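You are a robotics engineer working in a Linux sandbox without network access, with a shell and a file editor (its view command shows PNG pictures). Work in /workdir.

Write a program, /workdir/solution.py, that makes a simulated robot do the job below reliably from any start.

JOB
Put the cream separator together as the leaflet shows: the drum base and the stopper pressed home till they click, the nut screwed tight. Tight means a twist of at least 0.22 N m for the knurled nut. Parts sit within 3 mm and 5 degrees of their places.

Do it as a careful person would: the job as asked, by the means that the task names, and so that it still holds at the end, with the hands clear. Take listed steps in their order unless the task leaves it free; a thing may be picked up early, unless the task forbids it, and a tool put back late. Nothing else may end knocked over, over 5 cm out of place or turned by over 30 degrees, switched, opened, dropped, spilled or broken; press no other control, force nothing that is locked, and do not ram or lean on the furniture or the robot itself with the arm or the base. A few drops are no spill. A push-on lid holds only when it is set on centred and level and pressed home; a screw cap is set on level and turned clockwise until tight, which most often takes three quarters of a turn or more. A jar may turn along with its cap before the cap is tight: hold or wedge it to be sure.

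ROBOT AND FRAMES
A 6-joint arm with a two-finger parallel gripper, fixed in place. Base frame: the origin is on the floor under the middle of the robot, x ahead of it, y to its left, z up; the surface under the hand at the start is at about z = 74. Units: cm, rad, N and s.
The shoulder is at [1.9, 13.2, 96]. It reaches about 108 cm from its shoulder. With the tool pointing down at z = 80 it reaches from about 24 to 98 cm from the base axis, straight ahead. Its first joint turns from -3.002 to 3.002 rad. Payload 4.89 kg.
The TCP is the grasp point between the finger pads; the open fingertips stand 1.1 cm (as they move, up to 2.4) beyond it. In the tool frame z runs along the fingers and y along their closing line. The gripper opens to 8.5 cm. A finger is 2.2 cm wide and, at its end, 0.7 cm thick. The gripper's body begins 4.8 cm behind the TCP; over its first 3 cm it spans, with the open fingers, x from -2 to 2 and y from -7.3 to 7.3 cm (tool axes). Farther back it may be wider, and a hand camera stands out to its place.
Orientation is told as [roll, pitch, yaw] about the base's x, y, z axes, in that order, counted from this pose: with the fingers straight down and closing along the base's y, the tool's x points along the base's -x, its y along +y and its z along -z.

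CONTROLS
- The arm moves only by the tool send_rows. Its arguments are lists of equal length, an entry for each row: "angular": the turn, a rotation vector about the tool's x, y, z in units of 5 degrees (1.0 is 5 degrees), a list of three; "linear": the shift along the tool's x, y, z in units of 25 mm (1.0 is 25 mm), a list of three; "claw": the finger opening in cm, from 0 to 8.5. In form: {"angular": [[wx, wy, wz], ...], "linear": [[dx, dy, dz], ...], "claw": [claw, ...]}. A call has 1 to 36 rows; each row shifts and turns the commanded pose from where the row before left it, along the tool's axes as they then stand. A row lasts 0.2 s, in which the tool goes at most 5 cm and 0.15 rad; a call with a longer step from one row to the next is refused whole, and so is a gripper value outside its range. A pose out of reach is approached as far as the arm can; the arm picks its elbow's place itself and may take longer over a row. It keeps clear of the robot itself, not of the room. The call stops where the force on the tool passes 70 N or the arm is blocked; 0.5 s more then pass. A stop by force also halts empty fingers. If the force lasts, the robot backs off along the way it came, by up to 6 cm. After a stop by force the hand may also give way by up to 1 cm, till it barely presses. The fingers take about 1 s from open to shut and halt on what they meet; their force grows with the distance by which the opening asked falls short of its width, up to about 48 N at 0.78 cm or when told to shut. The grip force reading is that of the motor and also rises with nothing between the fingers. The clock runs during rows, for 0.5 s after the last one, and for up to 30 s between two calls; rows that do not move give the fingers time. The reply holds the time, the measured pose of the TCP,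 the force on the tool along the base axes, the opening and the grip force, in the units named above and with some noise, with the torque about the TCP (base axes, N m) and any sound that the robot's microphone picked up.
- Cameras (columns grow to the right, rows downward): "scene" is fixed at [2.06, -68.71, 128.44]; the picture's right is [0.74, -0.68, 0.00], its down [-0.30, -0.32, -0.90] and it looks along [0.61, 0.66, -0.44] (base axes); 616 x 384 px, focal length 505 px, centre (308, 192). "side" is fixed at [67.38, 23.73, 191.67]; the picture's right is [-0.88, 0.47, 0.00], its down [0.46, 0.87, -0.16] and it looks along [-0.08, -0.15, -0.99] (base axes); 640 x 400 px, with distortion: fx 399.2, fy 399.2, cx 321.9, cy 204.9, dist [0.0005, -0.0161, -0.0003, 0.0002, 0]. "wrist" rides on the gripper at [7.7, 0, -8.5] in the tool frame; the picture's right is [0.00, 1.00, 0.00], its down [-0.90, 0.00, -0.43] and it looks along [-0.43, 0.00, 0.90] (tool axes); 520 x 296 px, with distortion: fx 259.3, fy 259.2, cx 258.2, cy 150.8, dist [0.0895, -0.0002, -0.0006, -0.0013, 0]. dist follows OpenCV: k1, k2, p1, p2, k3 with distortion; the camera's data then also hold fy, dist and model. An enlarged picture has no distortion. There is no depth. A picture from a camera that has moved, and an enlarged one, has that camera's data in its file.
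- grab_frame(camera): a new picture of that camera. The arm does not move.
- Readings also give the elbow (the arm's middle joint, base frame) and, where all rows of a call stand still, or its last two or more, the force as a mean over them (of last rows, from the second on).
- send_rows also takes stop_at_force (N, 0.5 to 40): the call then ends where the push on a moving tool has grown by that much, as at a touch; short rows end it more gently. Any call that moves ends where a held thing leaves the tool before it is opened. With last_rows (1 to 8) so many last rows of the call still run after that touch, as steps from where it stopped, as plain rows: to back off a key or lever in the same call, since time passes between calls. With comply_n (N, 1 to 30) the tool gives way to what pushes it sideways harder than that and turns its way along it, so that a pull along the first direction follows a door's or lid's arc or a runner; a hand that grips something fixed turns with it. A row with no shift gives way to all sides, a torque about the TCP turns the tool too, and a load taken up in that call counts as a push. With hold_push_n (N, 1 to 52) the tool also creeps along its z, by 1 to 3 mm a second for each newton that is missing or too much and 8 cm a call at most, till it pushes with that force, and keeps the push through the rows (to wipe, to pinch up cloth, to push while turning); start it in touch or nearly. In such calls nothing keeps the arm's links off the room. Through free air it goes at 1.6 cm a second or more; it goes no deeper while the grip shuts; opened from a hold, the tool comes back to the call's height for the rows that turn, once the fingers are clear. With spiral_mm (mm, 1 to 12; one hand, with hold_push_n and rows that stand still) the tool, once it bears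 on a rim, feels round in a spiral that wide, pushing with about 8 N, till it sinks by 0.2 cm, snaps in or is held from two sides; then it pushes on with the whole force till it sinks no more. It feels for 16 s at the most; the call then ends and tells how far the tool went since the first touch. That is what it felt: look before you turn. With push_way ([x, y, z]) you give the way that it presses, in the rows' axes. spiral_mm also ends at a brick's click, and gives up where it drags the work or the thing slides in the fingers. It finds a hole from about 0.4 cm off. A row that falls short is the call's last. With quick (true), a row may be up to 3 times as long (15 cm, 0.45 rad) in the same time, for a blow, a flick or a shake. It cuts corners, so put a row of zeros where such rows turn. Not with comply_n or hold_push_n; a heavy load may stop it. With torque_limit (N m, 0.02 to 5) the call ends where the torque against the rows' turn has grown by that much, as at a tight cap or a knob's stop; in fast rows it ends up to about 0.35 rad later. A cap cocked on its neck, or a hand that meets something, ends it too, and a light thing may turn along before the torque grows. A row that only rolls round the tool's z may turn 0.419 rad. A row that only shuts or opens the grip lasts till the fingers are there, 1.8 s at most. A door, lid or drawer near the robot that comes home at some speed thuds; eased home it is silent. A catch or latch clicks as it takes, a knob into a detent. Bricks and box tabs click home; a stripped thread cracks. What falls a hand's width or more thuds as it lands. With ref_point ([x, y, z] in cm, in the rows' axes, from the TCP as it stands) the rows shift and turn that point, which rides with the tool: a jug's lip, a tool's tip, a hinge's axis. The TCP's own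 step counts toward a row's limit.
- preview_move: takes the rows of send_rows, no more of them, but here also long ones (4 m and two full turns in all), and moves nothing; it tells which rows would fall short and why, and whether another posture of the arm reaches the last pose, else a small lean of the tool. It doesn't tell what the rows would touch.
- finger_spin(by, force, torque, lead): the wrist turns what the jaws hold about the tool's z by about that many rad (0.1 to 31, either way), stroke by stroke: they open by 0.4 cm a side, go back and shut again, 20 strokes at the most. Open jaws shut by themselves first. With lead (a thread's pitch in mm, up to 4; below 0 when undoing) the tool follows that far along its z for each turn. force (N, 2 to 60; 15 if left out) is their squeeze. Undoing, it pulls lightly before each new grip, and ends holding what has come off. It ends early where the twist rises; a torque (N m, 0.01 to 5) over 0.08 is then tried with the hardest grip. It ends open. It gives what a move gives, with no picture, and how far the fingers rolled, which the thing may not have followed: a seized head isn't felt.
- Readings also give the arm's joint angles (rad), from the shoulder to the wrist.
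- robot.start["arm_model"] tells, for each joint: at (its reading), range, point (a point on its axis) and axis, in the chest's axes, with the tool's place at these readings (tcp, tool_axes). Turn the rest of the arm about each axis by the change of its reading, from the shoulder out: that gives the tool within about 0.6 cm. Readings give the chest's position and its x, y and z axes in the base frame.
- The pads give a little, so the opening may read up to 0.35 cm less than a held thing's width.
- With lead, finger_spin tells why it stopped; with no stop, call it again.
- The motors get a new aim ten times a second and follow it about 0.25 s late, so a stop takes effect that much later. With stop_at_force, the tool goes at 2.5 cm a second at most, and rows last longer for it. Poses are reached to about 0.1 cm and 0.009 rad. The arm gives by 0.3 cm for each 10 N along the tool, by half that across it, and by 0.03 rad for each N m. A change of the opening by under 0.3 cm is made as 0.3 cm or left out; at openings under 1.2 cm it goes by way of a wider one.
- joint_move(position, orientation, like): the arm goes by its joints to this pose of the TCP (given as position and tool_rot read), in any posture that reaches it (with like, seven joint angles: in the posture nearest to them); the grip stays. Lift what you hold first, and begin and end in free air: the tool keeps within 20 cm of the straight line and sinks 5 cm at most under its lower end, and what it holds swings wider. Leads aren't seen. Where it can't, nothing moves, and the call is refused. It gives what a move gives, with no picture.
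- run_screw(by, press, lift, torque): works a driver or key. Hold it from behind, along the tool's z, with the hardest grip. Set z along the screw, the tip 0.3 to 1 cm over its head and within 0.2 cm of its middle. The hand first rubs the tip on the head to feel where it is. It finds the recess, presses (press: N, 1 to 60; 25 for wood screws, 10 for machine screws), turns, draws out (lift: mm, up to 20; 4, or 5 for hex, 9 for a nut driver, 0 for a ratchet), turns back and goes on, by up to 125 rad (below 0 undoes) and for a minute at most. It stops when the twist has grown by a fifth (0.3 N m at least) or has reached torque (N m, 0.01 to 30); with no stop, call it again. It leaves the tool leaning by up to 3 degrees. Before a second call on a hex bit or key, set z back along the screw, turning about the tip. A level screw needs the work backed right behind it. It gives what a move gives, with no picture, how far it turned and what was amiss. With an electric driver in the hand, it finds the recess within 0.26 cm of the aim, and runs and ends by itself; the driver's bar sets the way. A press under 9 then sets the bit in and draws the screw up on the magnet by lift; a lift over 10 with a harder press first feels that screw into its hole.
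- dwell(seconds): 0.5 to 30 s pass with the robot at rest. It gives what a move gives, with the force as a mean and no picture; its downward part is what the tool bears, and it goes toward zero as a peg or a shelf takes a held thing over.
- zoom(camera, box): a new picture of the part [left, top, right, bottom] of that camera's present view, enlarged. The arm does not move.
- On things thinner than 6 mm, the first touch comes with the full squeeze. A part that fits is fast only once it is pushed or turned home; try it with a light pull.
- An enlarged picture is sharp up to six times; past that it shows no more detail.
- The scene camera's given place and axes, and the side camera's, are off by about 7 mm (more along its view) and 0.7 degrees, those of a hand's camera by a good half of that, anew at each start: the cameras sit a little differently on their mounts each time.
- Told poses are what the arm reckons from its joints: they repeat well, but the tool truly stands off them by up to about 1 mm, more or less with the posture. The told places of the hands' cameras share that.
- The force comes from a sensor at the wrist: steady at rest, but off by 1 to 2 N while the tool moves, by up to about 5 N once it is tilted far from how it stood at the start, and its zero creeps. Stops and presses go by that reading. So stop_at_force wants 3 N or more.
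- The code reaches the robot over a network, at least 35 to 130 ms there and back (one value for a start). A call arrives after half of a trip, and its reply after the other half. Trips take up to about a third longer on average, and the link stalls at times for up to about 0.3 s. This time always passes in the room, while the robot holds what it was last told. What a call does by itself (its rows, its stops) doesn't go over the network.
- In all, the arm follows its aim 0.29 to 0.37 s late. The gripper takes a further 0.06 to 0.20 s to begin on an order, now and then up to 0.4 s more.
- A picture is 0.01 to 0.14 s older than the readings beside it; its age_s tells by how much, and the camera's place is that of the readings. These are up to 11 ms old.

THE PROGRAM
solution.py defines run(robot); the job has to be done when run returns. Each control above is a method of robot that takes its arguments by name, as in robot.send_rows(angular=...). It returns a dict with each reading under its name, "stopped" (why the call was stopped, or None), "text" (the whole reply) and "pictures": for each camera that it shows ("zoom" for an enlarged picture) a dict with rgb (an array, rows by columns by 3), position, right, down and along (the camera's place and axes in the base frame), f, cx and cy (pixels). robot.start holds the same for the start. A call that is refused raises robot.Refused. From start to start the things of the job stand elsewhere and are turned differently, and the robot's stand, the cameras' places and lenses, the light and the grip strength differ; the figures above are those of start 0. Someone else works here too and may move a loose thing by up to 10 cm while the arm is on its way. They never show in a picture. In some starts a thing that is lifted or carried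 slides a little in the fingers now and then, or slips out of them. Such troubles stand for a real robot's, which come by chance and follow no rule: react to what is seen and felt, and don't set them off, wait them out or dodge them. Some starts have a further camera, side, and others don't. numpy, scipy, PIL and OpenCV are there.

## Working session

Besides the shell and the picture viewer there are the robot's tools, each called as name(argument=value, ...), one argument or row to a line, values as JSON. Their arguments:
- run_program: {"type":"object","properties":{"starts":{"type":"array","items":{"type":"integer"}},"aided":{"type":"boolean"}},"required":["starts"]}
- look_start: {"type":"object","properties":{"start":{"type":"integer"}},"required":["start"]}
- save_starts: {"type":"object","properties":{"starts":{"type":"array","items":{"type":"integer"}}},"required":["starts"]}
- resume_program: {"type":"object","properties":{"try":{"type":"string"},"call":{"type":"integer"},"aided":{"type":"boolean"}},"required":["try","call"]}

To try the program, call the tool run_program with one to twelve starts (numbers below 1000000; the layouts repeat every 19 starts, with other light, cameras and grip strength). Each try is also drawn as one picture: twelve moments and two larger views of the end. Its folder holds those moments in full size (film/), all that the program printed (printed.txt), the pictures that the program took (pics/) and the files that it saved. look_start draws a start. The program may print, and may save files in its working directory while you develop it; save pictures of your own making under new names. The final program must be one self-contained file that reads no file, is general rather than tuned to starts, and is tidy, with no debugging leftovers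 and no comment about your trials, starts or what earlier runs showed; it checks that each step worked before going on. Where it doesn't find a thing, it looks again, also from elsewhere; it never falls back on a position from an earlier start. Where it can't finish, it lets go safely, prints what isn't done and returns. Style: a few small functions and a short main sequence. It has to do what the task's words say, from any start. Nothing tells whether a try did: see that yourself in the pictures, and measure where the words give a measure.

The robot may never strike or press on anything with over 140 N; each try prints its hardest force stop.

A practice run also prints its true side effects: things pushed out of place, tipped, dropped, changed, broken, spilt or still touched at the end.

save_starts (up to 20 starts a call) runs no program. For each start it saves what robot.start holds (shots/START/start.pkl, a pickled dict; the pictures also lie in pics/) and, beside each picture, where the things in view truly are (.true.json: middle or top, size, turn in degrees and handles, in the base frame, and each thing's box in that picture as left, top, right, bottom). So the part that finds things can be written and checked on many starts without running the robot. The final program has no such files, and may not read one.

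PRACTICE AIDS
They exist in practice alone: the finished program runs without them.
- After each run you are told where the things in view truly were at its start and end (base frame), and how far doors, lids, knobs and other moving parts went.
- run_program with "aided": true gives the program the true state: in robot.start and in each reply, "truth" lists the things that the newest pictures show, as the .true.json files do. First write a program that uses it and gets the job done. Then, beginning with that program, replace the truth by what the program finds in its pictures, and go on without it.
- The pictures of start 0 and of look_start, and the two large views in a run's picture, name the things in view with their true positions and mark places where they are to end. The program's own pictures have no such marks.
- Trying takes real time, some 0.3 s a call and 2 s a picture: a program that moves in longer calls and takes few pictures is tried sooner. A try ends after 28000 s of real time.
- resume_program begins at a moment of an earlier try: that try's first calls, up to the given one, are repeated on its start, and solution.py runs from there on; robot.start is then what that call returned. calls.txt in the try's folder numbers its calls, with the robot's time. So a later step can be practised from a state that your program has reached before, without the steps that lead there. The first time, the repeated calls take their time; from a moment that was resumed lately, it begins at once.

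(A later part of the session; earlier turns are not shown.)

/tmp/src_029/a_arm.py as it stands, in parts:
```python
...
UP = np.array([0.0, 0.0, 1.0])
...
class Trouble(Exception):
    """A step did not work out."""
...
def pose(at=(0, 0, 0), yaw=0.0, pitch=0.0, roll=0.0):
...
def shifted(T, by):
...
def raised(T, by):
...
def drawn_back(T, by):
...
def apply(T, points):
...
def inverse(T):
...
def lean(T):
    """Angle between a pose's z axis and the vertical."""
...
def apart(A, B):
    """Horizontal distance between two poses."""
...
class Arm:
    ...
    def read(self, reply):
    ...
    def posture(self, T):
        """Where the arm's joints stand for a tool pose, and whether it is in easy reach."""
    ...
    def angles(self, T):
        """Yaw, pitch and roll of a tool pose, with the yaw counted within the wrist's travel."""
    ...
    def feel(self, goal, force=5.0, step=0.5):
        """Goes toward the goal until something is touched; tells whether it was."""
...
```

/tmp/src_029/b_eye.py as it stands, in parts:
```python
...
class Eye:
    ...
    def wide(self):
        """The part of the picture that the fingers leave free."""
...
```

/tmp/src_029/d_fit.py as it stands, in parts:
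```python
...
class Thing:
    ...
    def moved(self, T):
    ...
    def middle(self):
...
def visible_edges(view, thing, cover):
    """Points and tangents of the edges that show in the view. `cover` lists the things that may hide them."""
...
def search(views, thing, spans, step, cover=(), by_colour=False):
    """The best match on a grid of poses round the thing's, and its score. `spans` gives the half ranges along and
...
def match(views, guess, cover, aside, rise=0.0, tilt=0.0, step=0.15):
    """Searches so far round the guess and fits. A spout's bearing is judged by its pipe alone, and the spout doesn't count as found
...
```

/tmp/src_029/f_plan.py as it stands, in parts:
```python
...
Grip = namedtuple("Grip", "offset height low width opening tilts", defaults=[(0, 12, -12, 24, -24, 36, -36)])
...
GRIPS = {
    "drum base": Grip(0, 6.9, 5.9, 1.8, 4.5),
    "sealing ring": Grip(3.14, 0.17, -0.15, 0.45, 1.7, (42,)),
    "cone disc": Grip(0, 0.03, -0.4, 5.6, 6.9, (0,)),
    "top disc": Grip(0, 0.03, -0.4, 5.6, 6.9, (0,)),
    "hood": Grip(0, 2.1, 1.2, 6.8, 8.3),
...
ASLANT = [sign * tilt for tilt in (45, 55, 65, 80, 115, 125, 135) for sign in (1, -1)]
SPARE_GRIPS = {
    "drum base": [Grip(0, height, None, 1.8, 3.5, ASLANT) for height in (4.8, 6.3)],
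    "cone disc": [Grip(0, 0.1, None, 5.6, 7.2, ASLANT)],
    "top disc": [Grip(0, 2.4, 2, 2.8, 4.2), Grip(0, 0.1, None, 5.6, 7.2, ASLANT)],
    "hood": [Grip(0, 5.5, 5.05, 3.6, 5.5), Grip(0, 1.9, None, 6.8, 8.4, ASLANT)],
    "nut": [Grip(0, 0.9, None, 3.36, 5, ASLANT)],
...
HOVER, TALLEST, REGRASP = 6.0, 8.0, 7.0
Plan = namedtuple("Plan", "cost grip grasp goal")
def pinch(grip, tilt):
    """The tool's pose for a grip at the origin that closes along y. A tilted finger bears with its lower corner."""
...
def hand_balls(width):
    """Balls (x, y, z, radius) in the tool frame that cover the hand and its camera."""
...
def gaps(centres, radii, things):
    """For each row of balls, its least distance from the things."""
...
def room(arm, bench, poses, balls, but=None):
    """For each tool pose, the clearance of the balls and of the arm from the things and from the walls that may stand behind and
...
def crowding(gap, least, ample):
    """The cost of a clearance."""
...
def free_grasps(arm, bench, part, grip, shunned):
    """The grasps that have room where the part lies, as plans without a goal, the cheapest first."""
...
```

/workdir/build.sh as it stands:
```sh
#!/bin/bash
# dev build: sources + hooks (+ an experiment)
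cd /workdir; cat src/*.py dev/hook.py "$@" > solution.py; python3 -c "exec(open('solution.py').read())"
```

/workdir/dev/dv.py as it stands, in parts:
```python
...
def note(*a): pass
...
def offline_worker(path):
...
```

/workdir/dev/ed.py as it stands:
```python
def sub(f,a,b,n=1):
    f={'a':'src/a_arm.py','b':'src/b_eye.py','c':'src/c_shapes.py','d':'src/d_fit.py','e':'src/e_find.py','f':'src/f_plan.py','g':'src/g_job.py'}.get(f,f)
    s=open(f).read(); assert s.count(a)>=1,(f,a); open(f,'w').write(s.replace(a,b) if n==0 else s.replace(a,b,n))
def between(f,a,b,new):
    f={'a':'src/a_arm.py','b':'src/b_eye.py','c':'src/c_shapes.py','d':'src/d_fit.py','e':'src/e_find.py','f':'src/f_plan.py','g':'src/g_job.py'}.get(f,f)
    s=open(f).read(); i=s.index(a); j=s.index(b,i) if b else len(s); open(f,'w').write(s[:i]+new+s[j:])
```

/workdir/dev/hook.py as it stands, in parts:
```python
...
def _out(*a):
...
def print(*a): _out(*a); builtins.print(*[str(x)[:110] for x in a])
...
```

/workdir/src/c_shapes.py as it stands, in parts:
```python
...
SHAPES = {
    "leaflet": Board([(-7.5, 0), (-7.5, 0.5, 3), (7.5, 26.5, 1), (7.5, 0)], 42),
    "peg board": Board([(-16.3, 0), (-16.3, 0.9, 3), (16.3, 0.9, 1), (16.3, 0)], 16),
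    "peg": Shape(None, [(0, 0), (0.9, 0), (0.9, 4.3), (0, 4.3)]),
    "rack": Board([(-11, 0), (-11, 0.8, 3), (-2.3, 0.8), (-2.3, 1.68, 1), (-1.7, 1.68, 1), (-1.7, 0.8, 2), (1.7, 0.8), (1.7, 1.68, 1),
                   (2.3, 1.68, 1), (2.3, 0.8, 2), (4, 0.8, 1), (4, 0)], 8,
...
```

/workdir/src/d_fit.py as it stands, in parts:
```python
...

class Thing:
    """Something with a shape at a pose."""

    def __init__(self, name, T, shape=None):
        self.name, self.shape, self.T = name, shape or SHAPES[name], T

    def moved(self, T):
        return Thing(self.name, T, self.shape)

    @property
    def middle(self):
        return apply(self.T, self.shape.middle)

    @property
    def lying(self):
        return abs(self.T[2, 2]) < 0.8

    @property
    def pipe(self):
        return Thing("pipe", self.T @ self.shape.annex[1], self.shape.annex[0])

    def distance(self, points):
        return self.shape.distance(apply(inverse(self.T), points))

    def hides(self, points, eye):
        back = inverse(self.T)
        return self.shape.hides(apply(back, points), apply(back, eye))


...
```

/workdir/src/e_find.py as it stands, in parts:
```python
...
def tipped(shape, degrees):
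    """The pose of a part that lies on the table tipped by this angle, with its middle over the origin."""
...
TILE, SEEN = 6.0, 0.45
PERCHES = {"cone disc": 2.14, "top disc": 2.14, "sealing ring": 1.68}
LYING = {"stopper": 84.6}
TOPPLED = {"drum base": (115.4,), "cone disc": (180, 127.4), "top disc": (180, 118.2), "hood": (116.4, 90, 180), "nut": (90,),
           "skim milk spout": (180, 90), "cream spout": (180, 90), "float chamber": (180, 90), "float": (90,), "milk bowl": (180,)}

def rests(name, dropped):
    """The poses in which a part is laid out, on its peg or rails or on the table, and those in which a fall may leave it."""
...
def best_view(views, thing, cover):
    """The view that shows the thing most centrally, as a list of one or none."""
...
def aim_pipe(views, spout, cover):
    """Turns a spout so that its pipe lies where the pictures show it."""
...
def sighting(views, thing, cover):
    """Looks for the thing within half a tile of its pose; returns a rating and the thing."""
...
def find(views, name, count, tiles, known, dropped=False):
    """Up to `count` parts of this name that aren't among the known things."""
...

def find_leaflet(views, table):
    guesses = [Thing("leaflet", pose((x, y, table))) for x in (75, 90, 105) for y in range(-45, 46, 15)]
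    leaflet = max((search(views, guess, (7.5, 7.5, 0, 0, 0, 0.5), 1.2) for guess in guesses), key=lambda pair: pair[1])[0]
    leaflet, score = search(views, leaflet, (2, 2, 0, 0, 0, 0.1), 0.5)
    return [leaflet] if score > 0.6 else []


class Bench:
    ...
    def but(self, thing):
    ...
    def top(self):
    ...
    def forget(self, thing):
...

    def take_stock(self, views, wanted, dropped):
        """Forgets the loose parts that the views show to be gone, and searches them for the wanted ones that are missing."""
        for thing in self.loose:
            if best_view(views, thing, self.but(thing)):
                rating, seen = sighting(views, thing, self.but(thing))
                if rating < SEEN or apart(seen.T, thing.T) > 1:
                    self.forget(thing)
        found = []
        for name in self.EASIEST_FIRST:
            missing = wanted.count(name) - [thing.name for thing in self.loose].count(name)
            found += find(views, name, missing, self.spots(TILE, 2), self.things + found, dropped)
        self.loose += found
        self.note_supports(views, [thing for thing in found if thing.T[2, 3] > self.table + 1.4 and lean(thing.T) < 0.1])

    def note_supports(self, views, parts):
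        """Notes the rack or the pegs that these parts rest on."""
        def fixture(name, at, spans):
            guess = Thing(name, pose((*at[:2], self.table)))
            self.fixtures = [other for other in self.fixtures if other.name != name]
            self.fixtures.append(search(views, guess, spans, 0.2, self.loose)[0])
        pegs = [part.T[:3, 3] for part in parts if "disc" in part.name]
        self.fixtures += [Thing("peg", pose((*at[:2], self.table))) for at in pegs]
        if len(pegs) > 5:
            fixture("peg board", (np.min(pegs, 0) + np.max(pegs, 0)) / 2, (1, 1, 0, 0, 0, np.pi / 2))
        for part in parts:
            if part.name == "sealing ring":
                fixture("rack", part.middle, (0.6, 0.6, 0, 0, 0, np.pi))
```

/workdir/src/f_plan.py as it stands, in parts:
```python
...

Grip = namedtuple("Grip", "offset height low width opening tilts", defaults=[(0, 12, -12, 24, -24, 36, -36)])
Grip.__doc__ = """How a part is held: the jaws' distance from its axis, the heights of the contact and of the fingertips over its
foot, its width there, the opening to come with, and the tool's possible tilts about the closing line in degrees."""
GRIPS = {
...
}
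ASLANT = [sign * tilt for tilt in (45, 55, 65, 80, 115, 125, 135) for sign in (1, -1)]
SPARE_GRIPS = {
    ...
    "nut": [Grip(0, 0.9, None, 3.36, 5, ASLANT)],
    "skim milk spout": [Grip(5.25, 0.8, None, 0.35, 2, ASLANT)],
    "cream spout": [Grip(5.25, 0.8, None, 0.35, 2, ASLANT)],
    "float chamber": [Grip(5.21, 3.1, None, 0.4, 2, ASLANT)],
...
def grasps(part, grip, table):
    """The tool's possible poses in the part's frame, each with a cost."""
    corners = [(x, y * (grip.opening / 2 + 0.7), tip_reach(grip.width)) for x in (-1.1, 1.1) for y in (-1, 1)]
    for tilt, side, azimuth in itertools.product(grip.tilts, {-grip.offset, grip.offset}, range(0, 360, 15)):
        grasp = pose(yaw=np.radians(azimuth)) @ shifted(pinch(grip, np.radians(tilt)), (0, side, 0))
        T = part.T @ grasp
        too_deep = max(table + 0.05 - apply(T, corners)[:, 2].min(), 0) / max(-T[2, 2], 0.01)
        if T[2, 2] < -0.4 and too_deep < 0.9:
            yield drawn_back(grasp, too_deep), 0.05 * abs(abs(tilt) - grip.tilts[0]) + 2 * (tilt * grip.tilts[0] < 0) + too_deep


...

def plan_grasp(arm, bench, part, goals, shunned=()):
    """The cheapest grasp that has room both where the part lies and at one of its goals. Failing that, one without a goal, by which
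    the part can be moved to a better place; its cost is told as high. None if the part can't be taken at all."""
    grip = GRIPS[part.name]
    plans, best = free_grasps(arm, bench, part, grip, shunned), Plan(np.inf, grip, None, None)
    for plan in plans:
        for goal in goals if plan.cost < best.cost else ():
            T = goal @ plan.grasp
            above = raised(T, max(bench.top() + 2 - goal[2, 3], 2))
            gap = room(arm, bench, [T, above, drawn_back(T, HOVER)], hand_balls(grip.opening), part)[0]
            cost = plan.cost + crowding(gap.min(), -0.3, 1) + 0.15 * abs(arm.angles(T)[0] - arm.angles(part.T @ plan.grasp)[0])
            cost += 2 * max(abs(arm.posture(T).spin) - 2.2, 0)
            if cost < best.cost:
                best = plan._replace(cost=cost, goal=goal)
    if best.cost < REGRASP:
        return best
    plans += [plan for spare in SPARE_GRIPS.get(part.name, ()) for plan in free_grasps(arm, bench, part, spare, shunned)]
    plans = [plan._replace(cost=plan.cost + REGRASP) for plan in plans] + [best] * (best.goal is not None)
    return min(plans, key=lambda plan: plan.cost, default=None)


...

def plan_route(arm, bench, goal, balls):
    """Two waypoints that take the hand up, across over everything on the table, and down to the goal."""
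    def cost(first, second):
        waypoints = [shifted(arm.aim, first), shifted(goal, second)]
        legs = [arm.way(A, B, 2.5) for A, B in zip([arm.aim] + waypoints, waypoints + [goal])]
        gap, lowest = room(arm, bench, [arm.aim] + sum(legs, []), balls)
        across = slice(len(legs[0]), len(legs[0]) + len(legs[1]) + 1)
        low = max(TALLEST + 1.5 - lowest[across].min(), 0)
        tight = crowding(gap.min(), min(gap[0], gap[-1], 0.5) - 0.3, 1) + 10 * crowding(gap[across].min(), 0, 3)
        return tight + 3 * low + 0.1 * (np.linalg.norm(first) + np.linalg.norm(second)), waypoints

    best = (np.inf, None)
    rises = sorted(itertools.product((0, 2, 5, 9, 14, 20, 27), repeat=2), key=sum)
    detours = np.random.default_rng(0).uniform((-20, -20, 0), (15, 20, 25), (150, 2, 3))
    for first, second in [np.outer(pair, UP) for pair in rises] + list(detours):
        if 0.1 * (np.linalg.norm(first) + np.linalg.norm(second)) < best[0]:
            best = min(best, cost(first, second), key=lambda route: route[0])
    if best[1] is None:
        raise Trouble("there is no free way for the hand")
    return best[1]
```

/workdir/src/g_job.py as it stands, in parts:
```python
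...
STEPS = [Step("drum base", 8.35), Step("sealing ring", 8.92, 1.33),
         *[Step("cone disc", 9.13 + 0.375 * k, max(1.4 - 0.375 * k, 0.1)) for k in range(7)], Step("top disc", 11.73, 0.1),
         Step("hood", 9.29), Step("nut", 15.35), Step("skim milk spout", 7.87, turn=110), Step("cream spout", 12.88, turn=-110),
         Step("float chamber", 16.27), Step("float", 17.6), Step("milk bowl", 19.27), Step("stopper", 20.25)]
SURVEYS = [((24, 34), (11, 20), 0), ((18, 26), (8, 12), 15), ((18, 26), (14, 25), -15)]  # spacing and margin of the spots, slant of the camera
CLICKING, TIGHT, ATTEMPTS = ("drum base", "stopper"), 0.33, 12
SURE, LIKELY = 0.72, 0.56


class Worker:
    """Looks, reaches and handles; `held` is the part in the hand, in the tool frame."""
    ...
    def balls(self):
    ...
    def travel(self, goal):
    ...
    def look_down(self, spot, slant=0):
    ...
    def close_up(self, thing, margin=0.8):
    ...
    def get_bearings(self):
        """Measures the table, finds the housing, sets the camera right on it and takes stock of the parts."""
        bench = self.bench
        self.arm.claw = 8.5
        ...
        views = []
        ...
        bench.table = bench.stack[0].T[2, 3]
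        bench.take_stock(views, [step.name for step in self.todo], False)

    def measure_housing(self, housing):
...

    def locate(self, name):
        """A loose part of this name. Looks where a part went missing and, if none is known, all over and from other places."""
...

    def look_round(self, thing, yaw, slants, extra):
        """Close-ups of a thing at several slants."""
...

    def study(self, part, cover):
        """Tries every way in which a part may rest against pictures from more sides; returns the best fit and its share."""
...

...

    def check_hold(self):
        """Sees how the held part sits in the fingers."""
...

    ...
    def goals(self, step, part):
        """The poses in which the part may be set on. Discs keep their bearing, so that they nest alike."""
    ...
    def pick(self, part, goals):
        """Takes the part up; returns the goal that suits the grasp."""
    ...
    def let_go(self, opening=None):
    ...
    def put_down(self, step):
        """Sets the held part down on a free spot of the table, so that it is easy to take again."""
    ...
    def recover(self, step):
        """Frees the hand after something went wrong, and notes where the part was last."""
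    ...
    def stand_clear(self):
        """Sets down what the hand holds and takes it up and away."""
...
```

```bash
cd /workdir && cp -r src /tmp/src_030 && cat > /tmp/e.py <<'E'
exec(open('dev/ed.py').read())
# ---- finding
sub('e','''"cone disc": (180, 127.4), "top disc": (180, 118.2), "hood": (116.4, 90, 180), "nut": (90,),
           "skim milk spout": (180, 90), "cream spout": (180, 90), "float chamber": (180, 90), "float": (90,), "milk bowl": (180,)}''',
'''"cone disc": (180,), "top disc": (118.2, 180), "hood": (116.4, 90, 180), "nut": (90,),
           "skim milk spout": (180, 90), "cream spout": (180, 90), "float chamber": (180, 90), "float": (90,), "milk bowl": (180,)}''')
between('e','    def take_stock(self, views, wanted, dropped):','    def note_supports','''    def forget_gone(self, views):
        """Forgets the loose parts that the views show to be gone."""
        for thing in self.loose:
            if best_view(views, thing, self.but(thing)):
                rating, seen = sighting(views, thing, self.but(thing))
                if rating < SEEN or apart(seen.T, thing.T) > 1:
                    self.forget(thing)

    def missing(self, name, steps):
        return [step.name for step in steps].count(name) - [thing.name for thing in self.loose].count(name)

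    def take_stock(self, views, steps):
        for name in self.EASIEST_FIRST:
            self.loose += find(views, name, self.missing(name, steps), self.spots(TILE, 2), self.things)
        self.note_supports(views, self.loose)

''')
sub('e','''        """Notes the rack or the pegs that these parts rest on."""
''','''        """Notes the rack or the pegs that these parts rest on, if they do."""
''')
sub('e','''        pegs = [part.T[:3, 3] for part in parts if "disc" in part.name]
''','''        parts = [part for part in parts if part.T[2, 3] > self.table + 1.4 and lean(part.T) < 0.1]
        pegs = [part.T[:3, 3] for part in parts if "disc" in part.name]
''')
sub('g','''        bench.take_stock(views, [step.name for step in self.todo], False)
''','''        bench.take_stock(views, self.todo)
''')
between('g','    def locate(self, name):','    def look_round','''    def recount(self, views):
        """Brings the loose parts up to date. One that turns up in a new place counts once it is made out from close by."""
        bench = self.bench
        bench.forget_gone(views)
        for name in bench.EASIEST_FIRST:
            missing = bench.missing(name, self.todo)
            for part in find(views, name, missing and missing + 2, bench.spots(TILE, 2), bench.things, dropped=True):
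                if bench.missing(name, self.todo) and self.study(part):
                    bench.note_supports(views, [part])

    def locate(self, name):
        """A loose part of this name. Looks where a part went missing and, if none is known, all over and from other places."""
        bench = self.bench
        for survey in [None, *SURVEYS]:
            if survey:
                self.recount(self.survey(*survey))
            elif self.last_seen is not None:
                self.recount([self.eye.wide() for slant in (15, -15) if self.look_down(np.r_[self.last_seen, bench.table], slant)])
            parts = [part for part in bench.loose if part.name == name]
            if parts:
                return min(parts, key=lambda part: apart(part.T, bench.stack[0].T))
        raise Trouble(f"the {name} is not to be seen")

''')
between('g','    def study(self, part, cover):','    def check_hold','''    def study(self, part):
        """Looks at a part from more sides, sets its pose right or forgets it, and tells whether it is there."""
        bench, yaw, cover = self.bench, self.arm.angles(self.arm.aim)[0], self.bench.but(part)
        bench.loose += [part] * (part not in bench.things)
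        views = self.look_round(part, yaw, (35, -10), 8) + self.look_round(part, yaw - np.copysign(1.4, yaw), (30,), 8)
        seen, share = best_rest(views, part, cover, bench.table)
        note("study", views, seen, share, cover, part)
        part.T = seen.T
        if share < DOUBTFUL:
            bench.forget(part)
        return share >= DOUBTFUL

    def sight(self, part):
        """Sets a loose part's pose right from close by."""
        views, cover = [self.close_up(part, 1.5)], self.bench.but(part)
        seen, share = match(views, part, cover, 1.2)
        note("sight", views, seen, share, cover, part)
        if share > SURE:
            part.T = seen.T
        elif not self.study(part):
            raise Trouble(f"the {part.name} is not where it was")

''')
sub('g','SURE, LIKELY = 0.72, 0.56\n','')
sub('d','''class Thing:
''','''SURE, LIKELY, DOUBTFUL = 0.72, 0.56, 0.48  # shares of a part's edges that the pictures bear out


class Thing:
''')
sub('e','''def find_leaflet(''','''def best_rest(views, part, cover, table):
    """Tries every way in which a part may rest against close-ups. Returns the one that explains most edges, and its share."""
    def evidence(pair):
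        return (pair[1] - 0.4) * sum(len(visible_edges(view, pair[0], cover)[0]) for view in views)
    guesses = [part]
    for rest in rests(part.name, True):
        guess = part.moved(pose((*part.middle[:2], table)) @ rest)
        guess = search(views, guess, (2, 2, 0, 0, 0, np.pi * guess.lying), 0.25, cover)[0]
        guesses.append(aim_pipe(views, guess, cover) if guess.shape.annex else guess)
    fits = [match(views, guess, cover, 0.6, 0.6, 0.15) for guess in guesses]
    if max(fits, key=evidence)[1] < SURE:
        propped = (search(views, guess, (1.2, 1.2, 1.5, 0.7, 0.7, 0), 0.3, cover)[0] for guess in guesses)
        fits += [match(views, guess, cover, 0.3, 0.3, 0.1) for guess in propped]
    return max(fits, key=evidence)


def find_leaflet(''')
# ---- planning
sub('f','''Grip = namedtuple("Grip", "offset height low width opening tilts", defaults=[(0, 12, -12, 24, -24, 36, -36)])
Grip.__doc__ = """How a part is held: the jaws' distance from its axis, the heights of the contact and of the fingertips over its
foot, its width there, the opening to come with, and the tool's possible tilts about the closing line in degrees."""''',
'''Grip = namedtuple("Grip", "offset height low width opening tilts by_pipe", defaults=[(0, 12, -12, 24, -24, 36, -36), False])
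Grip.__doc__ = """How a part, or its pipe, is held: the jaws' distance from its axis, the heights of the contact and of the fingertips
over its foot, its width there, the opening to come with, and the tool's possible tilts about the closing line in degrees."""''')
sub('f','''ASLANT = [sign * tilt for tilt in (45, 55, 65, 80, 115, 125, 135) for sign in (1, -1)]''',
'''ASLANT = [sign * tilt for tilt in (45, 55, 65, 80, 115, 120, 125, 135) for sign in (1, -1)]
ENDWISE = [sign * tilt for tilt in (20, 26, 33, 40, 60, 90) for sign in (1, -1)]''')
sub('f','''    "skim milk spout": [Grip(5.25, 0.8, None, 0.35, 2, ASLANT)],
    "cream spout": [Grip(5.25, 0.8, None, 0.35, 2, ASLANT)],''','''    "skim milk spout": [Grip(0, 3.5, None, 1.8, 3.5, ENDWISE, True), Grip(5.25, 0.8, None, 0.35, 2, ASLANT)],
    "cream spout": [Grip(0, 2.4, None, 1.8, 3.5, ENDWISE, True), Grip(5.25, 0.8, None, 0.35, 2, ASLANT)],''')
sub('f','''        grasp = pose(yaw=np.radians(azimuth)) @ shifted(pinch(grip, np.radians(tilt)), (0, side, 0))
''','''        grasp = frame @ pose(yaw=np.radians(azimuth)) @ shifted(pinch(grip, np.radians(tilt)), (0, side, 0))
''')
sub('f','''    for tilt, side, azimuth in itertools''','''    frame = part.shape.annex[1] if grip.by_pipe else np.eye(4)
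    for tilt, side, azimuth in itertools''')
sub('f','''            yield drawn_back(grasp, too_deep), 0.05 * abs(abs(tilt) - grip.tilts[0]) + 2 * (tilt * grip.tilts[0] < 0) + too_deep
''','''            awkward = 0.05 * abs(abs(tilt) - grip.tilts[0]) + 2 * (tilt * grip.tilts[0] < 0)
            yield drawn_back(grasp, too_deep), too_deep + (awkward if grip is GRIPS[part.name] else 1 + T[2, 2])
''')
between('f','def plan_grasp(','def plan_route','''def way_down(part, grasp, balls):
    """How a part in this grasp can be left on the table: right way up, else tipped so little that it falls that way, else toppled.
    Returns a cost, the pose in which it is let go and the pose in which it will rest."""
    shape, spin = part.shape, pose(yaw=-np.arctan2(grasp[1, 2], grasp[0, 2]))
    home, hull = LYING.get(part.name, 0), shape.hull()
    tips = [home, *range(15, int(np.degrees(np.arctan2(shape.radius, shape.height / 2))) - 3, 3)]
    for cost, tip, rest in [(0.06 * abs(tip - home), tip, home) for tip in tips] + [(6 + tip / 90, tip, tip) for tip in TOPPLED.get(part.name, ())]:
        T = tipped(shape, tip) @ spin
        T = raised(T, max(-apply(T, hull)[:, 2].min(), 0))
        if (T @ grasp)[2, 2] < -0.3 and (apply(T @ grasp, balls[:, :3])[:, 2] - balls[:, 3]).min() > -0.45:
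            return cost, T, tipped(shape, rest) @ spin
    return np.inf, None, None


def plan_grasp(arm, bench, part, goals, shunned=()):
    """The cheapest grasp that has room both where the part lies and at one of its goals. Failing that, one without a goal, by which
    the part can be righted or moved to a better place; its cost is told as high. None if the part can't be taken at all."""
    grip = GRIPS[part.name]
    plans, best = free_grasps(arm, bench, part, grip, shunned), Plan(np.inf, grip, None, None)
    for plan in plans:
        for goal in goals if plan.cost < best.cost else ():
            T = goal @ plan.grasp
            above = raised(T, max(bench.top() + 2 - goal[2, 3], 2))
            gap = room(arm, bench, [T, above, drawn_back(T, HOVER)], hand_balls(grip.opening), part)[0]
            cost = plan.cost + crowding(gap.min(), -0.3, 1) + 0.15 * abs(arm.angles(T)[0] - arm.angles(part.T @ plan.grasp)[0])
            cost += 2 * max(abs(arm.posture(T).spin) - 2.2, 0)
            if cost < best.cost:
                best = plan._replace(cost=cost, goal=goal)
    if best.cost > REGRASP:
        plans += [plan for spare in SPARE_GRIPS.get(part.name, ()) for plan in free_grasps(arm, bench, part, spare, shunned)]
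        for plan in plans:
            cost = REGRASP + plan.cost
            cost += way_down(part, plan.grasp, hand_balls(plan.grip.opening))[0] if cost < best.cost else 0
            if cost < best.cost:
                best = plan._replace(cost=cost)
    return best if best.cost < np.inf else None


def plan_put_down(arm, bench, held, balls, goals_of):
    """The pose in which to let the held part go on a free spot of the table, so that it is easy to take again."""
    grasp, spots, choices = inverse(held.T), bench.spots(4, 15), []
    _, tip, rest = way_down(held, grasp, hand_balls(arm.width + 1.1))
    spots = spots[gaps(spots[:, None] + UP, 0, bench.things) > min(held.shape.bound + 3, 8)]
    for yaw in np.radians(range(0, 360, 45)) if tip is not None else ():
        gap, lowest = room(arm, bench, [pose(spot, yaw) @ tip @ grasp for spot in spots], balls)
        gap = np.where(lowest > -0.9, gap, -9).clip(None, 5)
        best = np.argmax(gap - 0.02 * np.linalg.norm(spots - bench.stack[0].T[:3, 3], axis=1))
        if gap[best] > 0:
            part = held.moved(pose(spots[best], yaw) @ rest)
            plan = plan_grasp(arm, bench, part, goals_of(part))
            choices.append((crowding(gap[best], 0, 5) + (plan.cost if plan else 30), pose(spots[best], yaw) @ tip))
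    if not choices:
        raise Trouble(f"there is no way to set the {held.name} down")
    return min(choices, key=lambda choice: choice[0])[1]


''')
E
python3 /tmp/e.py && ./build.sh && cat > dev/z4.py <<'E'
"""offline: plans for toppled parts"""
exec(open('dev/dv.py').read())
w=offline_worker('runs/030_start16/bench.pkl'); b=w.bench; rng=np.random.default_rng(int(sys.argv[1]))
for name in sys.argv[2:] or TOPPLED:
  step=[s for s in STEPS if s.name==name][0]; orig=[p for p in b.loose if p.name==name][0]; b.forget(orig)
  for ang in TOPPLED.get(name,(0,)):
    out=[]
    for k in range(3):
        while True:
            part=Thing(name,pose((*rng.uniform((48,-45),(78,30)),b.table),rng.uniform(0,6.3))@tipped(SHAPES[name],ang)@pose(yaw=rng.uniform(1.2,5)))
            if gaps(part.middle[None,None],0,b.things)[0]>min(8,part.shape.bound+2): break
        t=time.time(); p=plan_grasp(w.arm,b,part,w.goals(step,part))
        if p is None: out.append('none'); continue
        s='%.1f w%.1f hand%.0f'%(p.cost,p.grip.width,180-np.degrees(lean(part.T@p.grasp)))
        if p.goal is None:
            c,T,R=way_down(part,p.grasp,hand_balls(p.grip.opening)); s+=' tip%.0f hand%.0f'%(np.degrees(lean(T)),180-np.degrees(lean(T@p.grasp)))
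            if k==0:
                w.held=part.moved(inverse(p.grasp)); w.arm.width=p.grip.width; w.arm.claw=0
                try: P=plan_put_down(w.arm,b,w.held,w.balls(),lambda q:w.goals(step,q)); s+=' at%s'%P[:2,3].round()
                except Trouble as e: s+=' '+str(e)
        out.append(s+' %.0fs'%(time.time()-t))
    print(name,ang,' | '.join(out))
  b.loose.append(orig)
E
python3 dev/z4.py 0
```

```text
drum base 115.4 7.5 w1.8 hand50 tip0 hand65 at[ 52. -50.] 2s | 11.1 w1.8 hand35 tip15 hand65 0s | 7.5 w1.8 hand51 tip0 hand65 0s
cone disc 180 11.5 w5.6 hand45 tip66 hand69 at[ 55. -42.] 1s | 13.4 w5.6 hand45 tip66 hand69 0s | 11.3 w5.6 hand45 tip66 hand69 0s
top disc 118.2 9.4 w5.6 hand43 tip18 hand62 at[ 56. -35.] 1s | 9.6 w5.6 hand43 tip30 hand50 0s | 11.0 w5.6 hand4 tip48 hand67 0s
top disc 180 11.6 w5.6 hand65 tip60 hand55 at[ 55. -38.] 1s | 11.5 w5.6 hand65 tip60 hand55 0s | 11.5 w5.6 hand65 tip60 hand55 0s
hood 116.4 8.3 w6.8 hand37 tip15 hand65 at[ 51. -35.] 3s | 7.9 w6.8 hand56 tip0 hand65 0s | 8.3 w6.8 hand36 tip15 hand65 0s
hood 90 8.1 w6.8 hand13 tip15 hand65 at[ 51. -38.] 3s | 1.4 w6.8 hand66 0s | 3.0 w6.8 hand56 0s
hood 180 14.6 w6.8 hand45 tip116 hand19 at[68. 22.] 3s | 14.7 w6.8 hand45 tip116 hand19 1s | 14.6 w6.8 hand45 tip116 hand19 0s
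nut 90 7.8 w3.4 hand28 tip0 hand65 at[ 52. -38.] 1s | 10.8 w3.4 hand25 tip48 hand67 0s | 7.7 w3.4 hand28 tip0 hand65 0s
skim milk spout 180 10.6 w1.8 hand65 tip45 hand70 at[ 50. -29.] 4s | 10.6 w1.8 hand62 tip48 hand70 1s | 15.2 w1.8 hand16 tip180 hand16 1s
skim milk spout 90 2.0 w0.6 hand57 0s | 2.1 w0.6 hand54 0s | 1.4 w0.6 hand66 0s
cream spout 180 11.1 w0.3 hand45 tip63 hand72 at[ 51. -40.] 2s | 11.1 w0.3 hand45 tip63 hand72 1s | 11.1 w0.3 hand45 tip63 hand72 1s
cream spout 90 2.1 w0.6 hand55 0s | 2.2 w0.6 hand64 0s | 2.4 w0.6 hand66 0s
float chamber 180 none | none | none
float chamber 90 7.4 w0.4 hand35 tip0 hand55 at[ 52. -42.] 4s | 3.7 w0.4 hand58 0s | 1.8 w0.4 hand55 0s
float 90 8.1 w4.8 hand39 tip0 hand55 at[ 56. -38.] 2s | 8.1 w4.8 hand25 tip15 hand50 0s | 7.6 w4.8 hand35 tip0 hand55 0s
milk bowl 180 none | none | none
```

```bash
cd /workdir && cat > /tmp/e.py <<'E'
exec(open('dev/ed.py').read())
between('f','    home, hull = LYING.get','        T = tipped(shape, tip) @ spin','''    home, hull, balance = LYING.get(part.name, 0), shape.hull(), int(np.degrees(np.arctan2(shape.radius, shape.height / 2)))
    ways = [(0, home, home)] + [(0.5 + 7 * (tip / balance) ** 3, tip, home) for tip in range(15, balance - 3, 3)]
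    for cost, tip, rest in ways + [(7 + tip / 90, tip, tip) for tip in TOPPLED.get(part.name, ())]:
''')
E
python3 /tmp/e.py; python3 dev/z4.py 0 "cone disc" "top disc" "cream spout" "skim milk spout"
cat > dev/e11.py <<'E'


# ---- experiment: topple parts on purpose, then right them
def topple(w, step, want):
    global plan_grasp
    arm, b, real = w.arm, w.bench, plan_grasp
    part = w.locate(step.name)
    if part.T[2, 3] > b.table + 1 or want == 0:
        w.pick(part, w.goals(step, part)); w.put_down(step); part = w.locate(step.name)
    if want == 0: return
    def reach(part, grasp, grip):
        balls, spin = hand_balls(grip.opening), pose(yaw=np.pi - np.arctan2(grasp[1, 2], grasp[0, 2]))
        best = None
        for sp in (spin, spin @ pose(yaw=np.pi)):
            for tip in range(want, 40, -4):
                T = tipped(part.shape, tip) @ sp; T = raised(T, max(-apply(T, part.shape.hull())[:, 2].min(), 0))
                if (T @ grasp)[2, 2] < -0.3 and (apply(T @ grasp, balls[:, :3])[:, 2] - balls[:, 3]).min() > -0.3:
                    if best is None or tip > best[0]: best = (tip, T)
                    break
        return best or (0, None)
    def forced(arm, bench, part, goals, shunned=()):
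        plans = [p for g in SPARE_GRIPS[part.name] for p in free_grasps(arm, bench, part, g, ())]
        return max(plans, key=lambda p: reach(part, p.grasp, p.grip)[0] - 3 * p.cost)
    plan_grasp = forced
    try: w.pick(part, [])
    finally: plan_grasp = real
    grasp = inverse(w.held.T); tip, T = reach(w.held, grasp, w.grip)
    spots = b.spots(4, 18); spots = spots[gaps(spots[:, None] + UP, 0, b.things) > 9]; opts = []
    for yaw in np.radians(range(0, 360, 45)):
        gap, low = room(arm, b, [pose(s, yaw) @ T @ grasp for s in spots], w.balls()); gap = np.where(low > -0.9, gap, -9).clip(None, 5) - 0.02 * np.linalg.norm(spots - b.stack[0].T[:3, 3], axis=1)
        opts.append((gap.max(), pose(spots[gap.argmax()], yaw) @ T @ grasp))
    G = max(opts, key=lambda o: o[0])[1]
    w.travel(raised(G, 4)); arm.feel(raised(G, -1), 4); w.last_seen = (G @ w.held.T)[:2, 3]; w.let_go()
    _out('== toppled', step.name, 'at tip', tip, 't', arm.reply['t'])

def right_it(w, step):
    for k in range(5):
        try:
            part = w.locate(step.name)
            goal = w.pick(part, w.goals(step, part))
            _out('== picked', step.name, 'lying at %.0f z %.2f' % (np.degrees(lean(part.T)), part.T[2, 3] - w.bench.table), 'grip', w.grip.width, 'hand %.0f' % (180 - np.degrees(lean(w.arm.T))), 'goal' if goal is not None else 'no goal',
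                 'tip %.0f' % np.degrees(lean(way_down(w.held, inverse(w.held.T), hand_balls(w.arm.width + 1.1))[1])), 't', w.arm.reply['t'])
            w.put_down(step)
            if goal is not None: return
        except Trouble as e:
            _out('== trouble', str(e)[:90]); w.recover(step)

def run(robot):
    w = Worker(robot); w.get_bearings(); note('bench', w)
    for name, want in LISTS[int(w.bench.stack[0].T[1, 3] > -2)]:
        step = [s for s in STEPS if s.name == name][0]; w.shunned, w.last_seen = [], None
        if 'cone' in name: w.todo = [s for s in w.todo]
        try:
            topple(w, step, want); right_it(w, step); w.locate(name)
        except Trouble as e:
            _out('== gave up', name, str(e)[:90])
            try: w.recover(step)
            except Trouble: pass
    w.stand_clear()
LISTS = [[('cream spout', 140), ('skim milk spout', 140), ('hood', 116), ('drum base', 115)],
         [('sealing ring', 0), ('top disc', 140), ('cone disc', 140), ('nut', 90), ('float chamber', 90)]]
E
./build.sh dev/e11.py
```

```text
cone disc 180 12.8 w5.6 hand65 tip60 hand55 at[ 55. -38.] 1s | 13.8 w5.6 hand45 tip66 hand69 0s | 12.8 w5.6 hand65 tip60 hand55 0s
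top disc 118.2 8.7 w5.6 hand41 tip30 hand50 at[ 55. -38.] 1s | 13.4 w5.6 hand9 tip60 hand55 0s | 8.6 w5.6 hand43 tip18 hand62 0s
top disc 180 15.3 w5.6 hand65 tip60 hand55 at[ 55. -38.] 1s | 14.3 w5.6 hand65 tip60 hand55 0s | 14.3 w5.6 hand65 tip60 hand55 0s
cream spout 180 11.5 w1.8 hand58 tip51 hand71 at[ 51. -45.] 5s | 13.4 w0.3 hand45 tip63 hand72 1s | 13.4 w0.3 hand45 tip63 hand72 1s
cream spout 90 2.5 w0.6 hand54 0s | 2.7 w0.6 hand63 0s | 2.0 w0.6 hand58 0s
skim milk spout 180 11.3 w1.8 hand64 tip45 hand71 at[ 52. -36.] 4s | 16.3 w0.3 hand45 tip180 hand45 1s | 16.2 w1.8 hand6 tip180 hand6 1s
skim milk spout 90 2.1 w0.6 hand58 0s | 1.4 w0.6 hand66 0s | 1.9 w0.6 hand55 0s
```

run_program(
  starts=[25,31],
  aided=true,
)

```text
start 25: the program crashed; ended at 332 s after 130 calls; force stops 0; side effects: sk divider is still touched; picture: runs/031_start25/film.png
truly, at the start (base frame, cm): sealing ring middle [68.7, 33.9, 75.9], turned -64.0 degrees; cone disc middle [43.3, 39.6, 77.1], turned -87.0 degrees; cone disc middle [43.7, 31.1, 77.1], turned -87.0 degrees; cone disc middle [44.1, 22.6, 77.1], turned -87.0 degrees; cone disc middle [44.5, 14.1, 77.1], turned -87.0 degrees; cone disc middle [51.8, 40.0, 77.1], turned -87.0 degrees; cone disc middle [52.2, 31.5, 77.1], turned -87.0 degrees; cone disc middle [52.6, 23.0, 77.1], turned -87.0 degrees; top disc middle [53.0, 14.5, 77.5], turned -87.0 degrees; drum hood middle [65.5, 21.9, 77.0], turned -117.0 degrees; skim milk spout middle [47.2, -15.5, 76.9], turned 6.0 degrees; cream spout middle [44.5, -42.6, 76.1], turned -146.0 degrees; float chamber middle [64.6, -20.3, 75.9], turned -95.0 degrees; yellow float middle [81.1, -19.0, 74.8], turned 173.0 degrees; milk bowl middle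 [68.5, -41.1, 77.5], turned 153.0 degrees; drum base middle [70.5, 10.3, 77.9], turned 169.0 degrees
truly, at the end (base frame, cm): sealing ring middle [71.9, -4.7, 74.2], turned -127.0 degrees; cone disc middle [43.3, 39.6, 77.1], turned -87.0 degrees; cone disc middle [43.7, 31.1, 77.1], turned -87.0 degrees; cone disc middle [44.1, 22.6, 77.1], turned -87.0 degrees; cone disc middle [44.5, 14.1, 77.1], turned -87.0 degrees; cone disc middle [51.8, 40.0, 77.1], turned -87.0 degrees; cone disc middle [52.2, 31.5, 77.1], turned -87.0 degrees; cone disc middle [52.6, 23.0, 77.1], turned -87.0 degrees; top disc middle [84.0, -8.5, 79.4], turned 134.0 degrees; drum hood middle [65.5, 21.9, 77.0], turned -117.0 degrees; skim milk spout middle [47.2, -15.5, 76.9], turned 6.0 degrees; cream spout middle [44.5, -42.6, 76.1], turned -146.0 degrees; float chamber middle [64.6, -20.3, 75.9], turned -95.0 degrees; yellow float middle [81.1, -19.0, 74.8], turned 173.0 degrees; milk bowl middle [68.5, -41.1, 77.5], turned 153.0 degrees; drum base middle [70.5, 10.3, 77.9], turned 169.0 degrees
Traceback (most recent call last):
  File "solution.py", line 1592, in run
    topple(w, step, want); right_it(w, step); w.locate(name)
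    ~~~~~~^^^^^^^^^^^^^^^
  File "solution.py", line 1568, in topple
    gap, low = room(arm, b, [pose(s, yaw) @ T @ grasp for s in spots], w.balls()); gap = np.where(low > -0.9, gap, -9).clip(None, 5) - 0.02 * np.linalg.norm(spots - b.stack[0].T[:3, 3], axis=1)
               ~~~~^^^^^^^^^^^^^^^^^^^^^^^^^^^^^^^^^^^^^^^^^^^^^^^^^^^^^^^^^^^^^^
  File "solution.py", line 896, in room
    centres = np.concatenate([[apply(T, balls[:, :3]) for T in poses], links], axis=1)
numpy.exceptions.AxisError: axis 1 is out of bounds for array of dimension 1

start 31: the program crashed; ended at 159 s after 61 calls; force stops 0; side effects: sk cream is still touched; picture: runs/031_start31/film.png
truly, at the start (base frame, cm): sealing ring middle [76.2, 28.8, 75.9], turned -79.0 degrees; cone disc middle [52.8, 35.1, 77.1], turned -89.0 degrees; cone disc middle [52.8, 26.6, 77.1], turned -89.0 degrees; cone disc middle [52.9, 18.1, 77.1], turned -89.0 degrees; cone disc middle [53.0, 9.6, 77.1], turned -89.0 degrees; cone disc middle [61.3, 35.2, 77.1], turned -89.0 degrees; cone disc middle [61.3, 26.7, 77.1], turned -89.0 degrees; cone disc middle [61.4, 18.2, 77.1], turned -89.0 degrees; top disc middle [61.5, 9.7, 77.5], turned -89.0 degrees; drum hood middle [98.2, -10.2, 77.0], turned -166.0 degrees; skim milk spout middle [57.2, -29.0, 76.9], turned -50.0 degrees; cream spout middle [57.9, -53.0, 76.1], turned 35.0 degrees; float chamber middle [76.4, -27.4, 75.9], turned -93.0 degrees; yellow float middle [77.1, 0.4, 74.8], turned -122.0 degrees; milk bowl middle [78.7, -43.1, 77.5], turned 0.0 degrees; drum base middle [55.1, -3.3, 77.9], turned -19.0 degrees
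truly, at the end (base frame, cm): sealing ring middle [76.2, 28.8, 75.9], turned -79.0 degrees; cone disc middle [52.8, 35.1, 77.1], turned -89.0 degrees; cone disc middle [52.8, 26.6, 77.1], turned -89.0 degrees; cone disc middle [52.9, 18.1, 77.1], turned -89.0 degrees; cone disc middle [53.0, 9.6, 77.1], turned -89.0 degrees; cone disc middle [61.3, 35.2, 77.1], turned -89.0 degrees; cone disc middle [61.3, 26.7, 77.1], turned -89.0 degrees; cone disc middle [61.4, 18.2, 77.1], turned -89.0 degrees; top disc middle [61.5, 9.7, 77.5], turned -89.0 degrees; drum hood middle [98.2, -10.2, 77.0], turned -166.0 degrees; skim milk spout middle [57.2, -29.0, 76.9], turned -50.0 degrees; cream spout middle [57.9, -52.9, 80.1], turned 35.0 degrees; float chamber middle [76.4, -27.4, 75.9], turned -93.0 degrees; yellow float middle [77.1, 0.4, 74.8], turned -122.0 degrees; milk bowl middle [78.7, -43.1, 77.5], turned 0.0 degrees; drum base middle [55.1, -3.3, 77.9], turned -19.0 degrees
Traceback (most recent call last):
  File "solution.py", line 1592, in run
    topple(w, step, want); right_it(w, step); w.locate(name)
    ~~~~~~^^^^^^^^^^^^^^^
  File "solution.py", line 1568, in topple
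    gap, low = room(arm, b, [pose(s, yaw) @ T @ grasp for s in spots], w.balls()); gap = np.where(low > -0.9, gap, -9).clip(None, 5) - 0.02 * np.linalg.norm(spots - b.stack[0].T[:3, 3], axis=1)
               ~~~~^^^^^^^^^^^^^^^^^^^^^^^^^^^^^^^^^^^^^^^^^^^^^^^^^^^^^^^^^^^^^^
  File "solution.py", line 896, in room
    centres = np.concatenate([[apply(T, balls[:, :3]) for T in poses], links], axis=1)
numpy.exceptions.AxisError: axis 1 is out of bounds for array of dimension 1
```

```bash
cd /workdir && tail -n +5 runs/031_start25/notes.txt | cut -c1-140; tail -n +5 runs/031_start31/notes.txt | cut -c1-140; sed -i 's/b.things) > 9\]/b.things) > 8.9]/; s/(.sealing ring., 0), //' dev/e11.py; ./build.sh dev/e11.py; python3 mont.py pics/a.png 3 0.65 runs/031_start25/d00[6-9].jpg runs/031_start25/d01[3-9].jpg  runs/031_start31/d002.jpg
```

```text
#1 sight sealing ring 0.93 d [-0.03, -0.01, 0.05] rot [-0.0, 0.0, 0.0]
#2 hold sealing ring 0.96 d [-0.21, 0.22, 0.03] rot [-0.3, 0.1, 0.0]
#4 study sealing ring 0.95 d [0.0, -0.01, 0.05] rot [0.1, -0.3, -0.0]
#5 sight sealing ring 0.92 d [-0.06, 0.01, 0.02] rot [-0.0, -0.0, -0.0]
#6 hold sealing ring 0.95 d [0.07, 0.11, -0.04] rot [-0.2, -0.5, -0.0]
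== picked sealing ring lying at 0 z 0.07 grip 0.45 hand 42 goal tip 0 t 223.1
#9 study sealing ring 0.96 d [-0.02, -0.01, 0.11] rot [-0.2, -0.0, 0.0]
#10 sight top disc 0.87 d [-0.03, 0.04, 0.05] rot [-0.0, 0.0, 0.0]
#11 hold top disc 0.86 d [0.03, -0.01, 0.09] rot [0.8, -1.0, 0.0]
#14 study top disc 0.93 d [-0.08, -0.01, 0.1] rot [0.0, -0.4, -0.0]
#15 sight top disc 0.91 d [-0.02, -0.04, 0.03] rot [0.0, 0.0, 0.0]
#16 hold top disc 0.84 d [0.01, -0.04, -0.01] rot [0.1, -0.3, 0.0]
#1 sight cream spout 0.80 d [-0.11, -0.16, 0.05] rot [-0.0, 0.0, -0.0]
#2 hold cream spout 0.78 d [0.31, 0.09, 0.19] rot [-2.5, -0.0, -0.0]
```

View /workdir/pics/a.png

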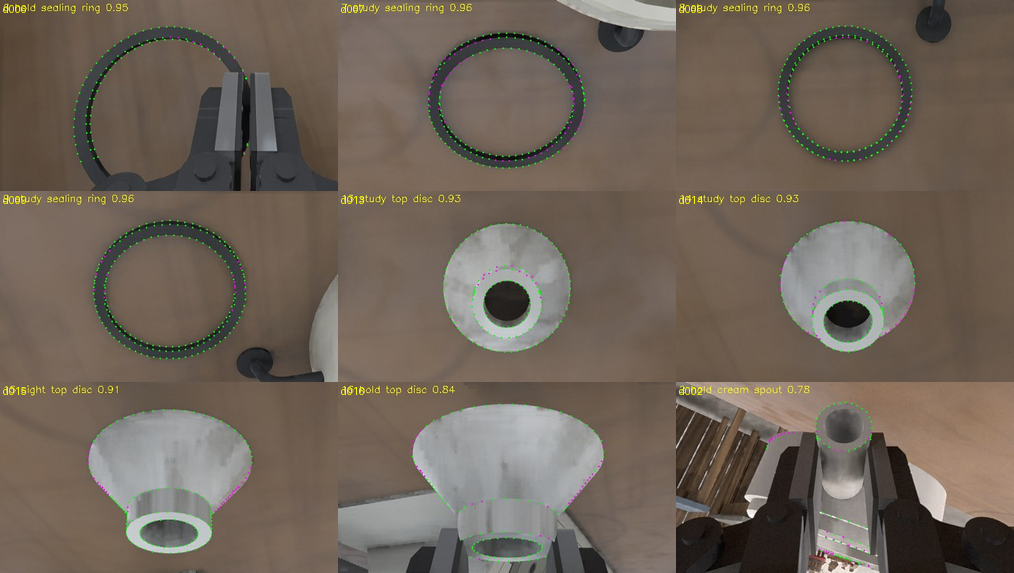

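run_program(
  starts=[25,31],
  aided=true,
)

```text
start 25: the program ran to its end; ended at 2251 s after 1033 calls; force stops 0; side effects: sk chamber on the floor; picture: runs/032_start25/film.png
truly, at the start (base frame, cm): sealing ring middle [68.7, 33.9, 75.9], turned -64.0 degrees; cone disc middle [43.3, 39.6, 77.1], turned -87.0 degrees; cone disc middle [43.7, 31.1, 77.1], turned -87.0 degrees; cone disc middle [44.1, 22.6, 77.1], turned -87.0 degrees; cone disc middle [44.5, 14.1, 77.1], turned -87.0 degrees; cone disc middle [51.8, 40.0, 77.1], turned -87.0 degrees; cone disc middle [52.2, 31.5, 77.1], turned -87.0 degrees; cone disc middle [52.6, 23.0, 77.1], turned -87.0 degrees; top disc middle [53.0, 14.5, 77.5], turned -87.0 degrees; drum hood middle [65.5, 21.9, 77.0], turned -117.0 degrees; skim milk spout middle [47.2, -15.5, 76.9], turned 6.0 degrees; cream spout middle [44.5, -42.6, 76.1], turned -146.0 degrees; float chamber middle [64.6, -20.3, 75.9], turned -95.0 degrees; yellow float middle [81.1, -19.0, 74.8], turned 173.0 degrees; milk bowl middle [68.5, -41.1, 77.5], turned 153.0 degrees; drum base middle [70.5, 10.3, 77.9], turned 169.0 degrees
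truly, at the end (base frame, cm):

start 31: the program ran to its end; ended at 726 s after 235 calls; force stops 0; side effects: none; picture: runs/032_start31/film.png
truly, at the start (base frame, cm): sealing ring middle [76.2, 28.8, 75.9], turned -79.0 degrees; cone disc middle [52.8, 35.1, 77.1], turned -89.0 degrees; cone disc middle [52.8, 26.6, 77.1], turned -89.0 degrees; cone disc middle [52.9, 18.1, 77.1], turned -89.0 degrees; cone disc middle [53.0, 9.6, 77.1], turned -89.0 degrees; cone disc middle [61.3, 35.2, 77.1], turned -89.0 degrees; cone disc middle [61.3, 26.7, 77.1], turned -89.0 degrees; cone disc middle [61.4, 18.2, 77.1], turned -89.0 degrees; top disc middle [61.5, 9.7, 77.5], turned -89.0 degrees; drum hood middle [98.2, -10.2, 77.0], turned -166.0 degrees; skim milk spout middle [57.2, -29.0, 76.9], turned -50.0 degrees; cream spout middle [57.9, -53.0, 76.1], turned 35.0 degrees; float chamber middle [76.4, -27.4, 75.9], turned -93.0 degrees; yellow float middle [77.1, 0.4, 74.8], turned -122.0 degrees; milk bowl middle [78.7, -43.1, 77.5], turned 0.0 degrees; drum base middle [55.1, -3.3, 77.9], turned -19.0 degrees
truly, at the end (base frame, cm): sealing ring middle [76.2, 28.8, 75.9], turned -79.0 degrees; cone disc middle [52.8, 35.1, 77.1], turned -89.0 degrees; cone disc middle [52.8, 26.6, 77.1], turned -89.0 degrees; cone disc middle [52.9, 18.1, 77.1], turned -89.0 degrees; cone disc middle [53.0, 9.6, 77.1], turned -89.0 degrees; cone disc middle [61.3, 35.2, 77.1], turned -89.0 degrees; cone disc middle [61.3, 26.7, 77.1], turned -89.0 degrees; cone disc middle [61.4, 18.2, 77.1], turned -89.0 degrees; top disc middle [61.5, 9.7, 77.5], turned -89.0 degrees; drum hood middle [107.5, -12.0, 77.0], turned -151.0 degrees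; skim milk spout middle [63.4, -62.0, 76.9], turned 61.0 degrees; cream spout middle [60.0, -46.1, 76.1], turned -132.0 degrees; float chamber middle [71.2, -30.1, 75.9], turned -88.0 degrees; yellow float middle [77.1, 0.4, 74.8], turned -122.0 degrees; milk bowl middle [78.7, -43.1, 77.5], turned 0.0 degrees; drum base middle [97.9, -16.8, 77.9], turned -30.0 degrees
```

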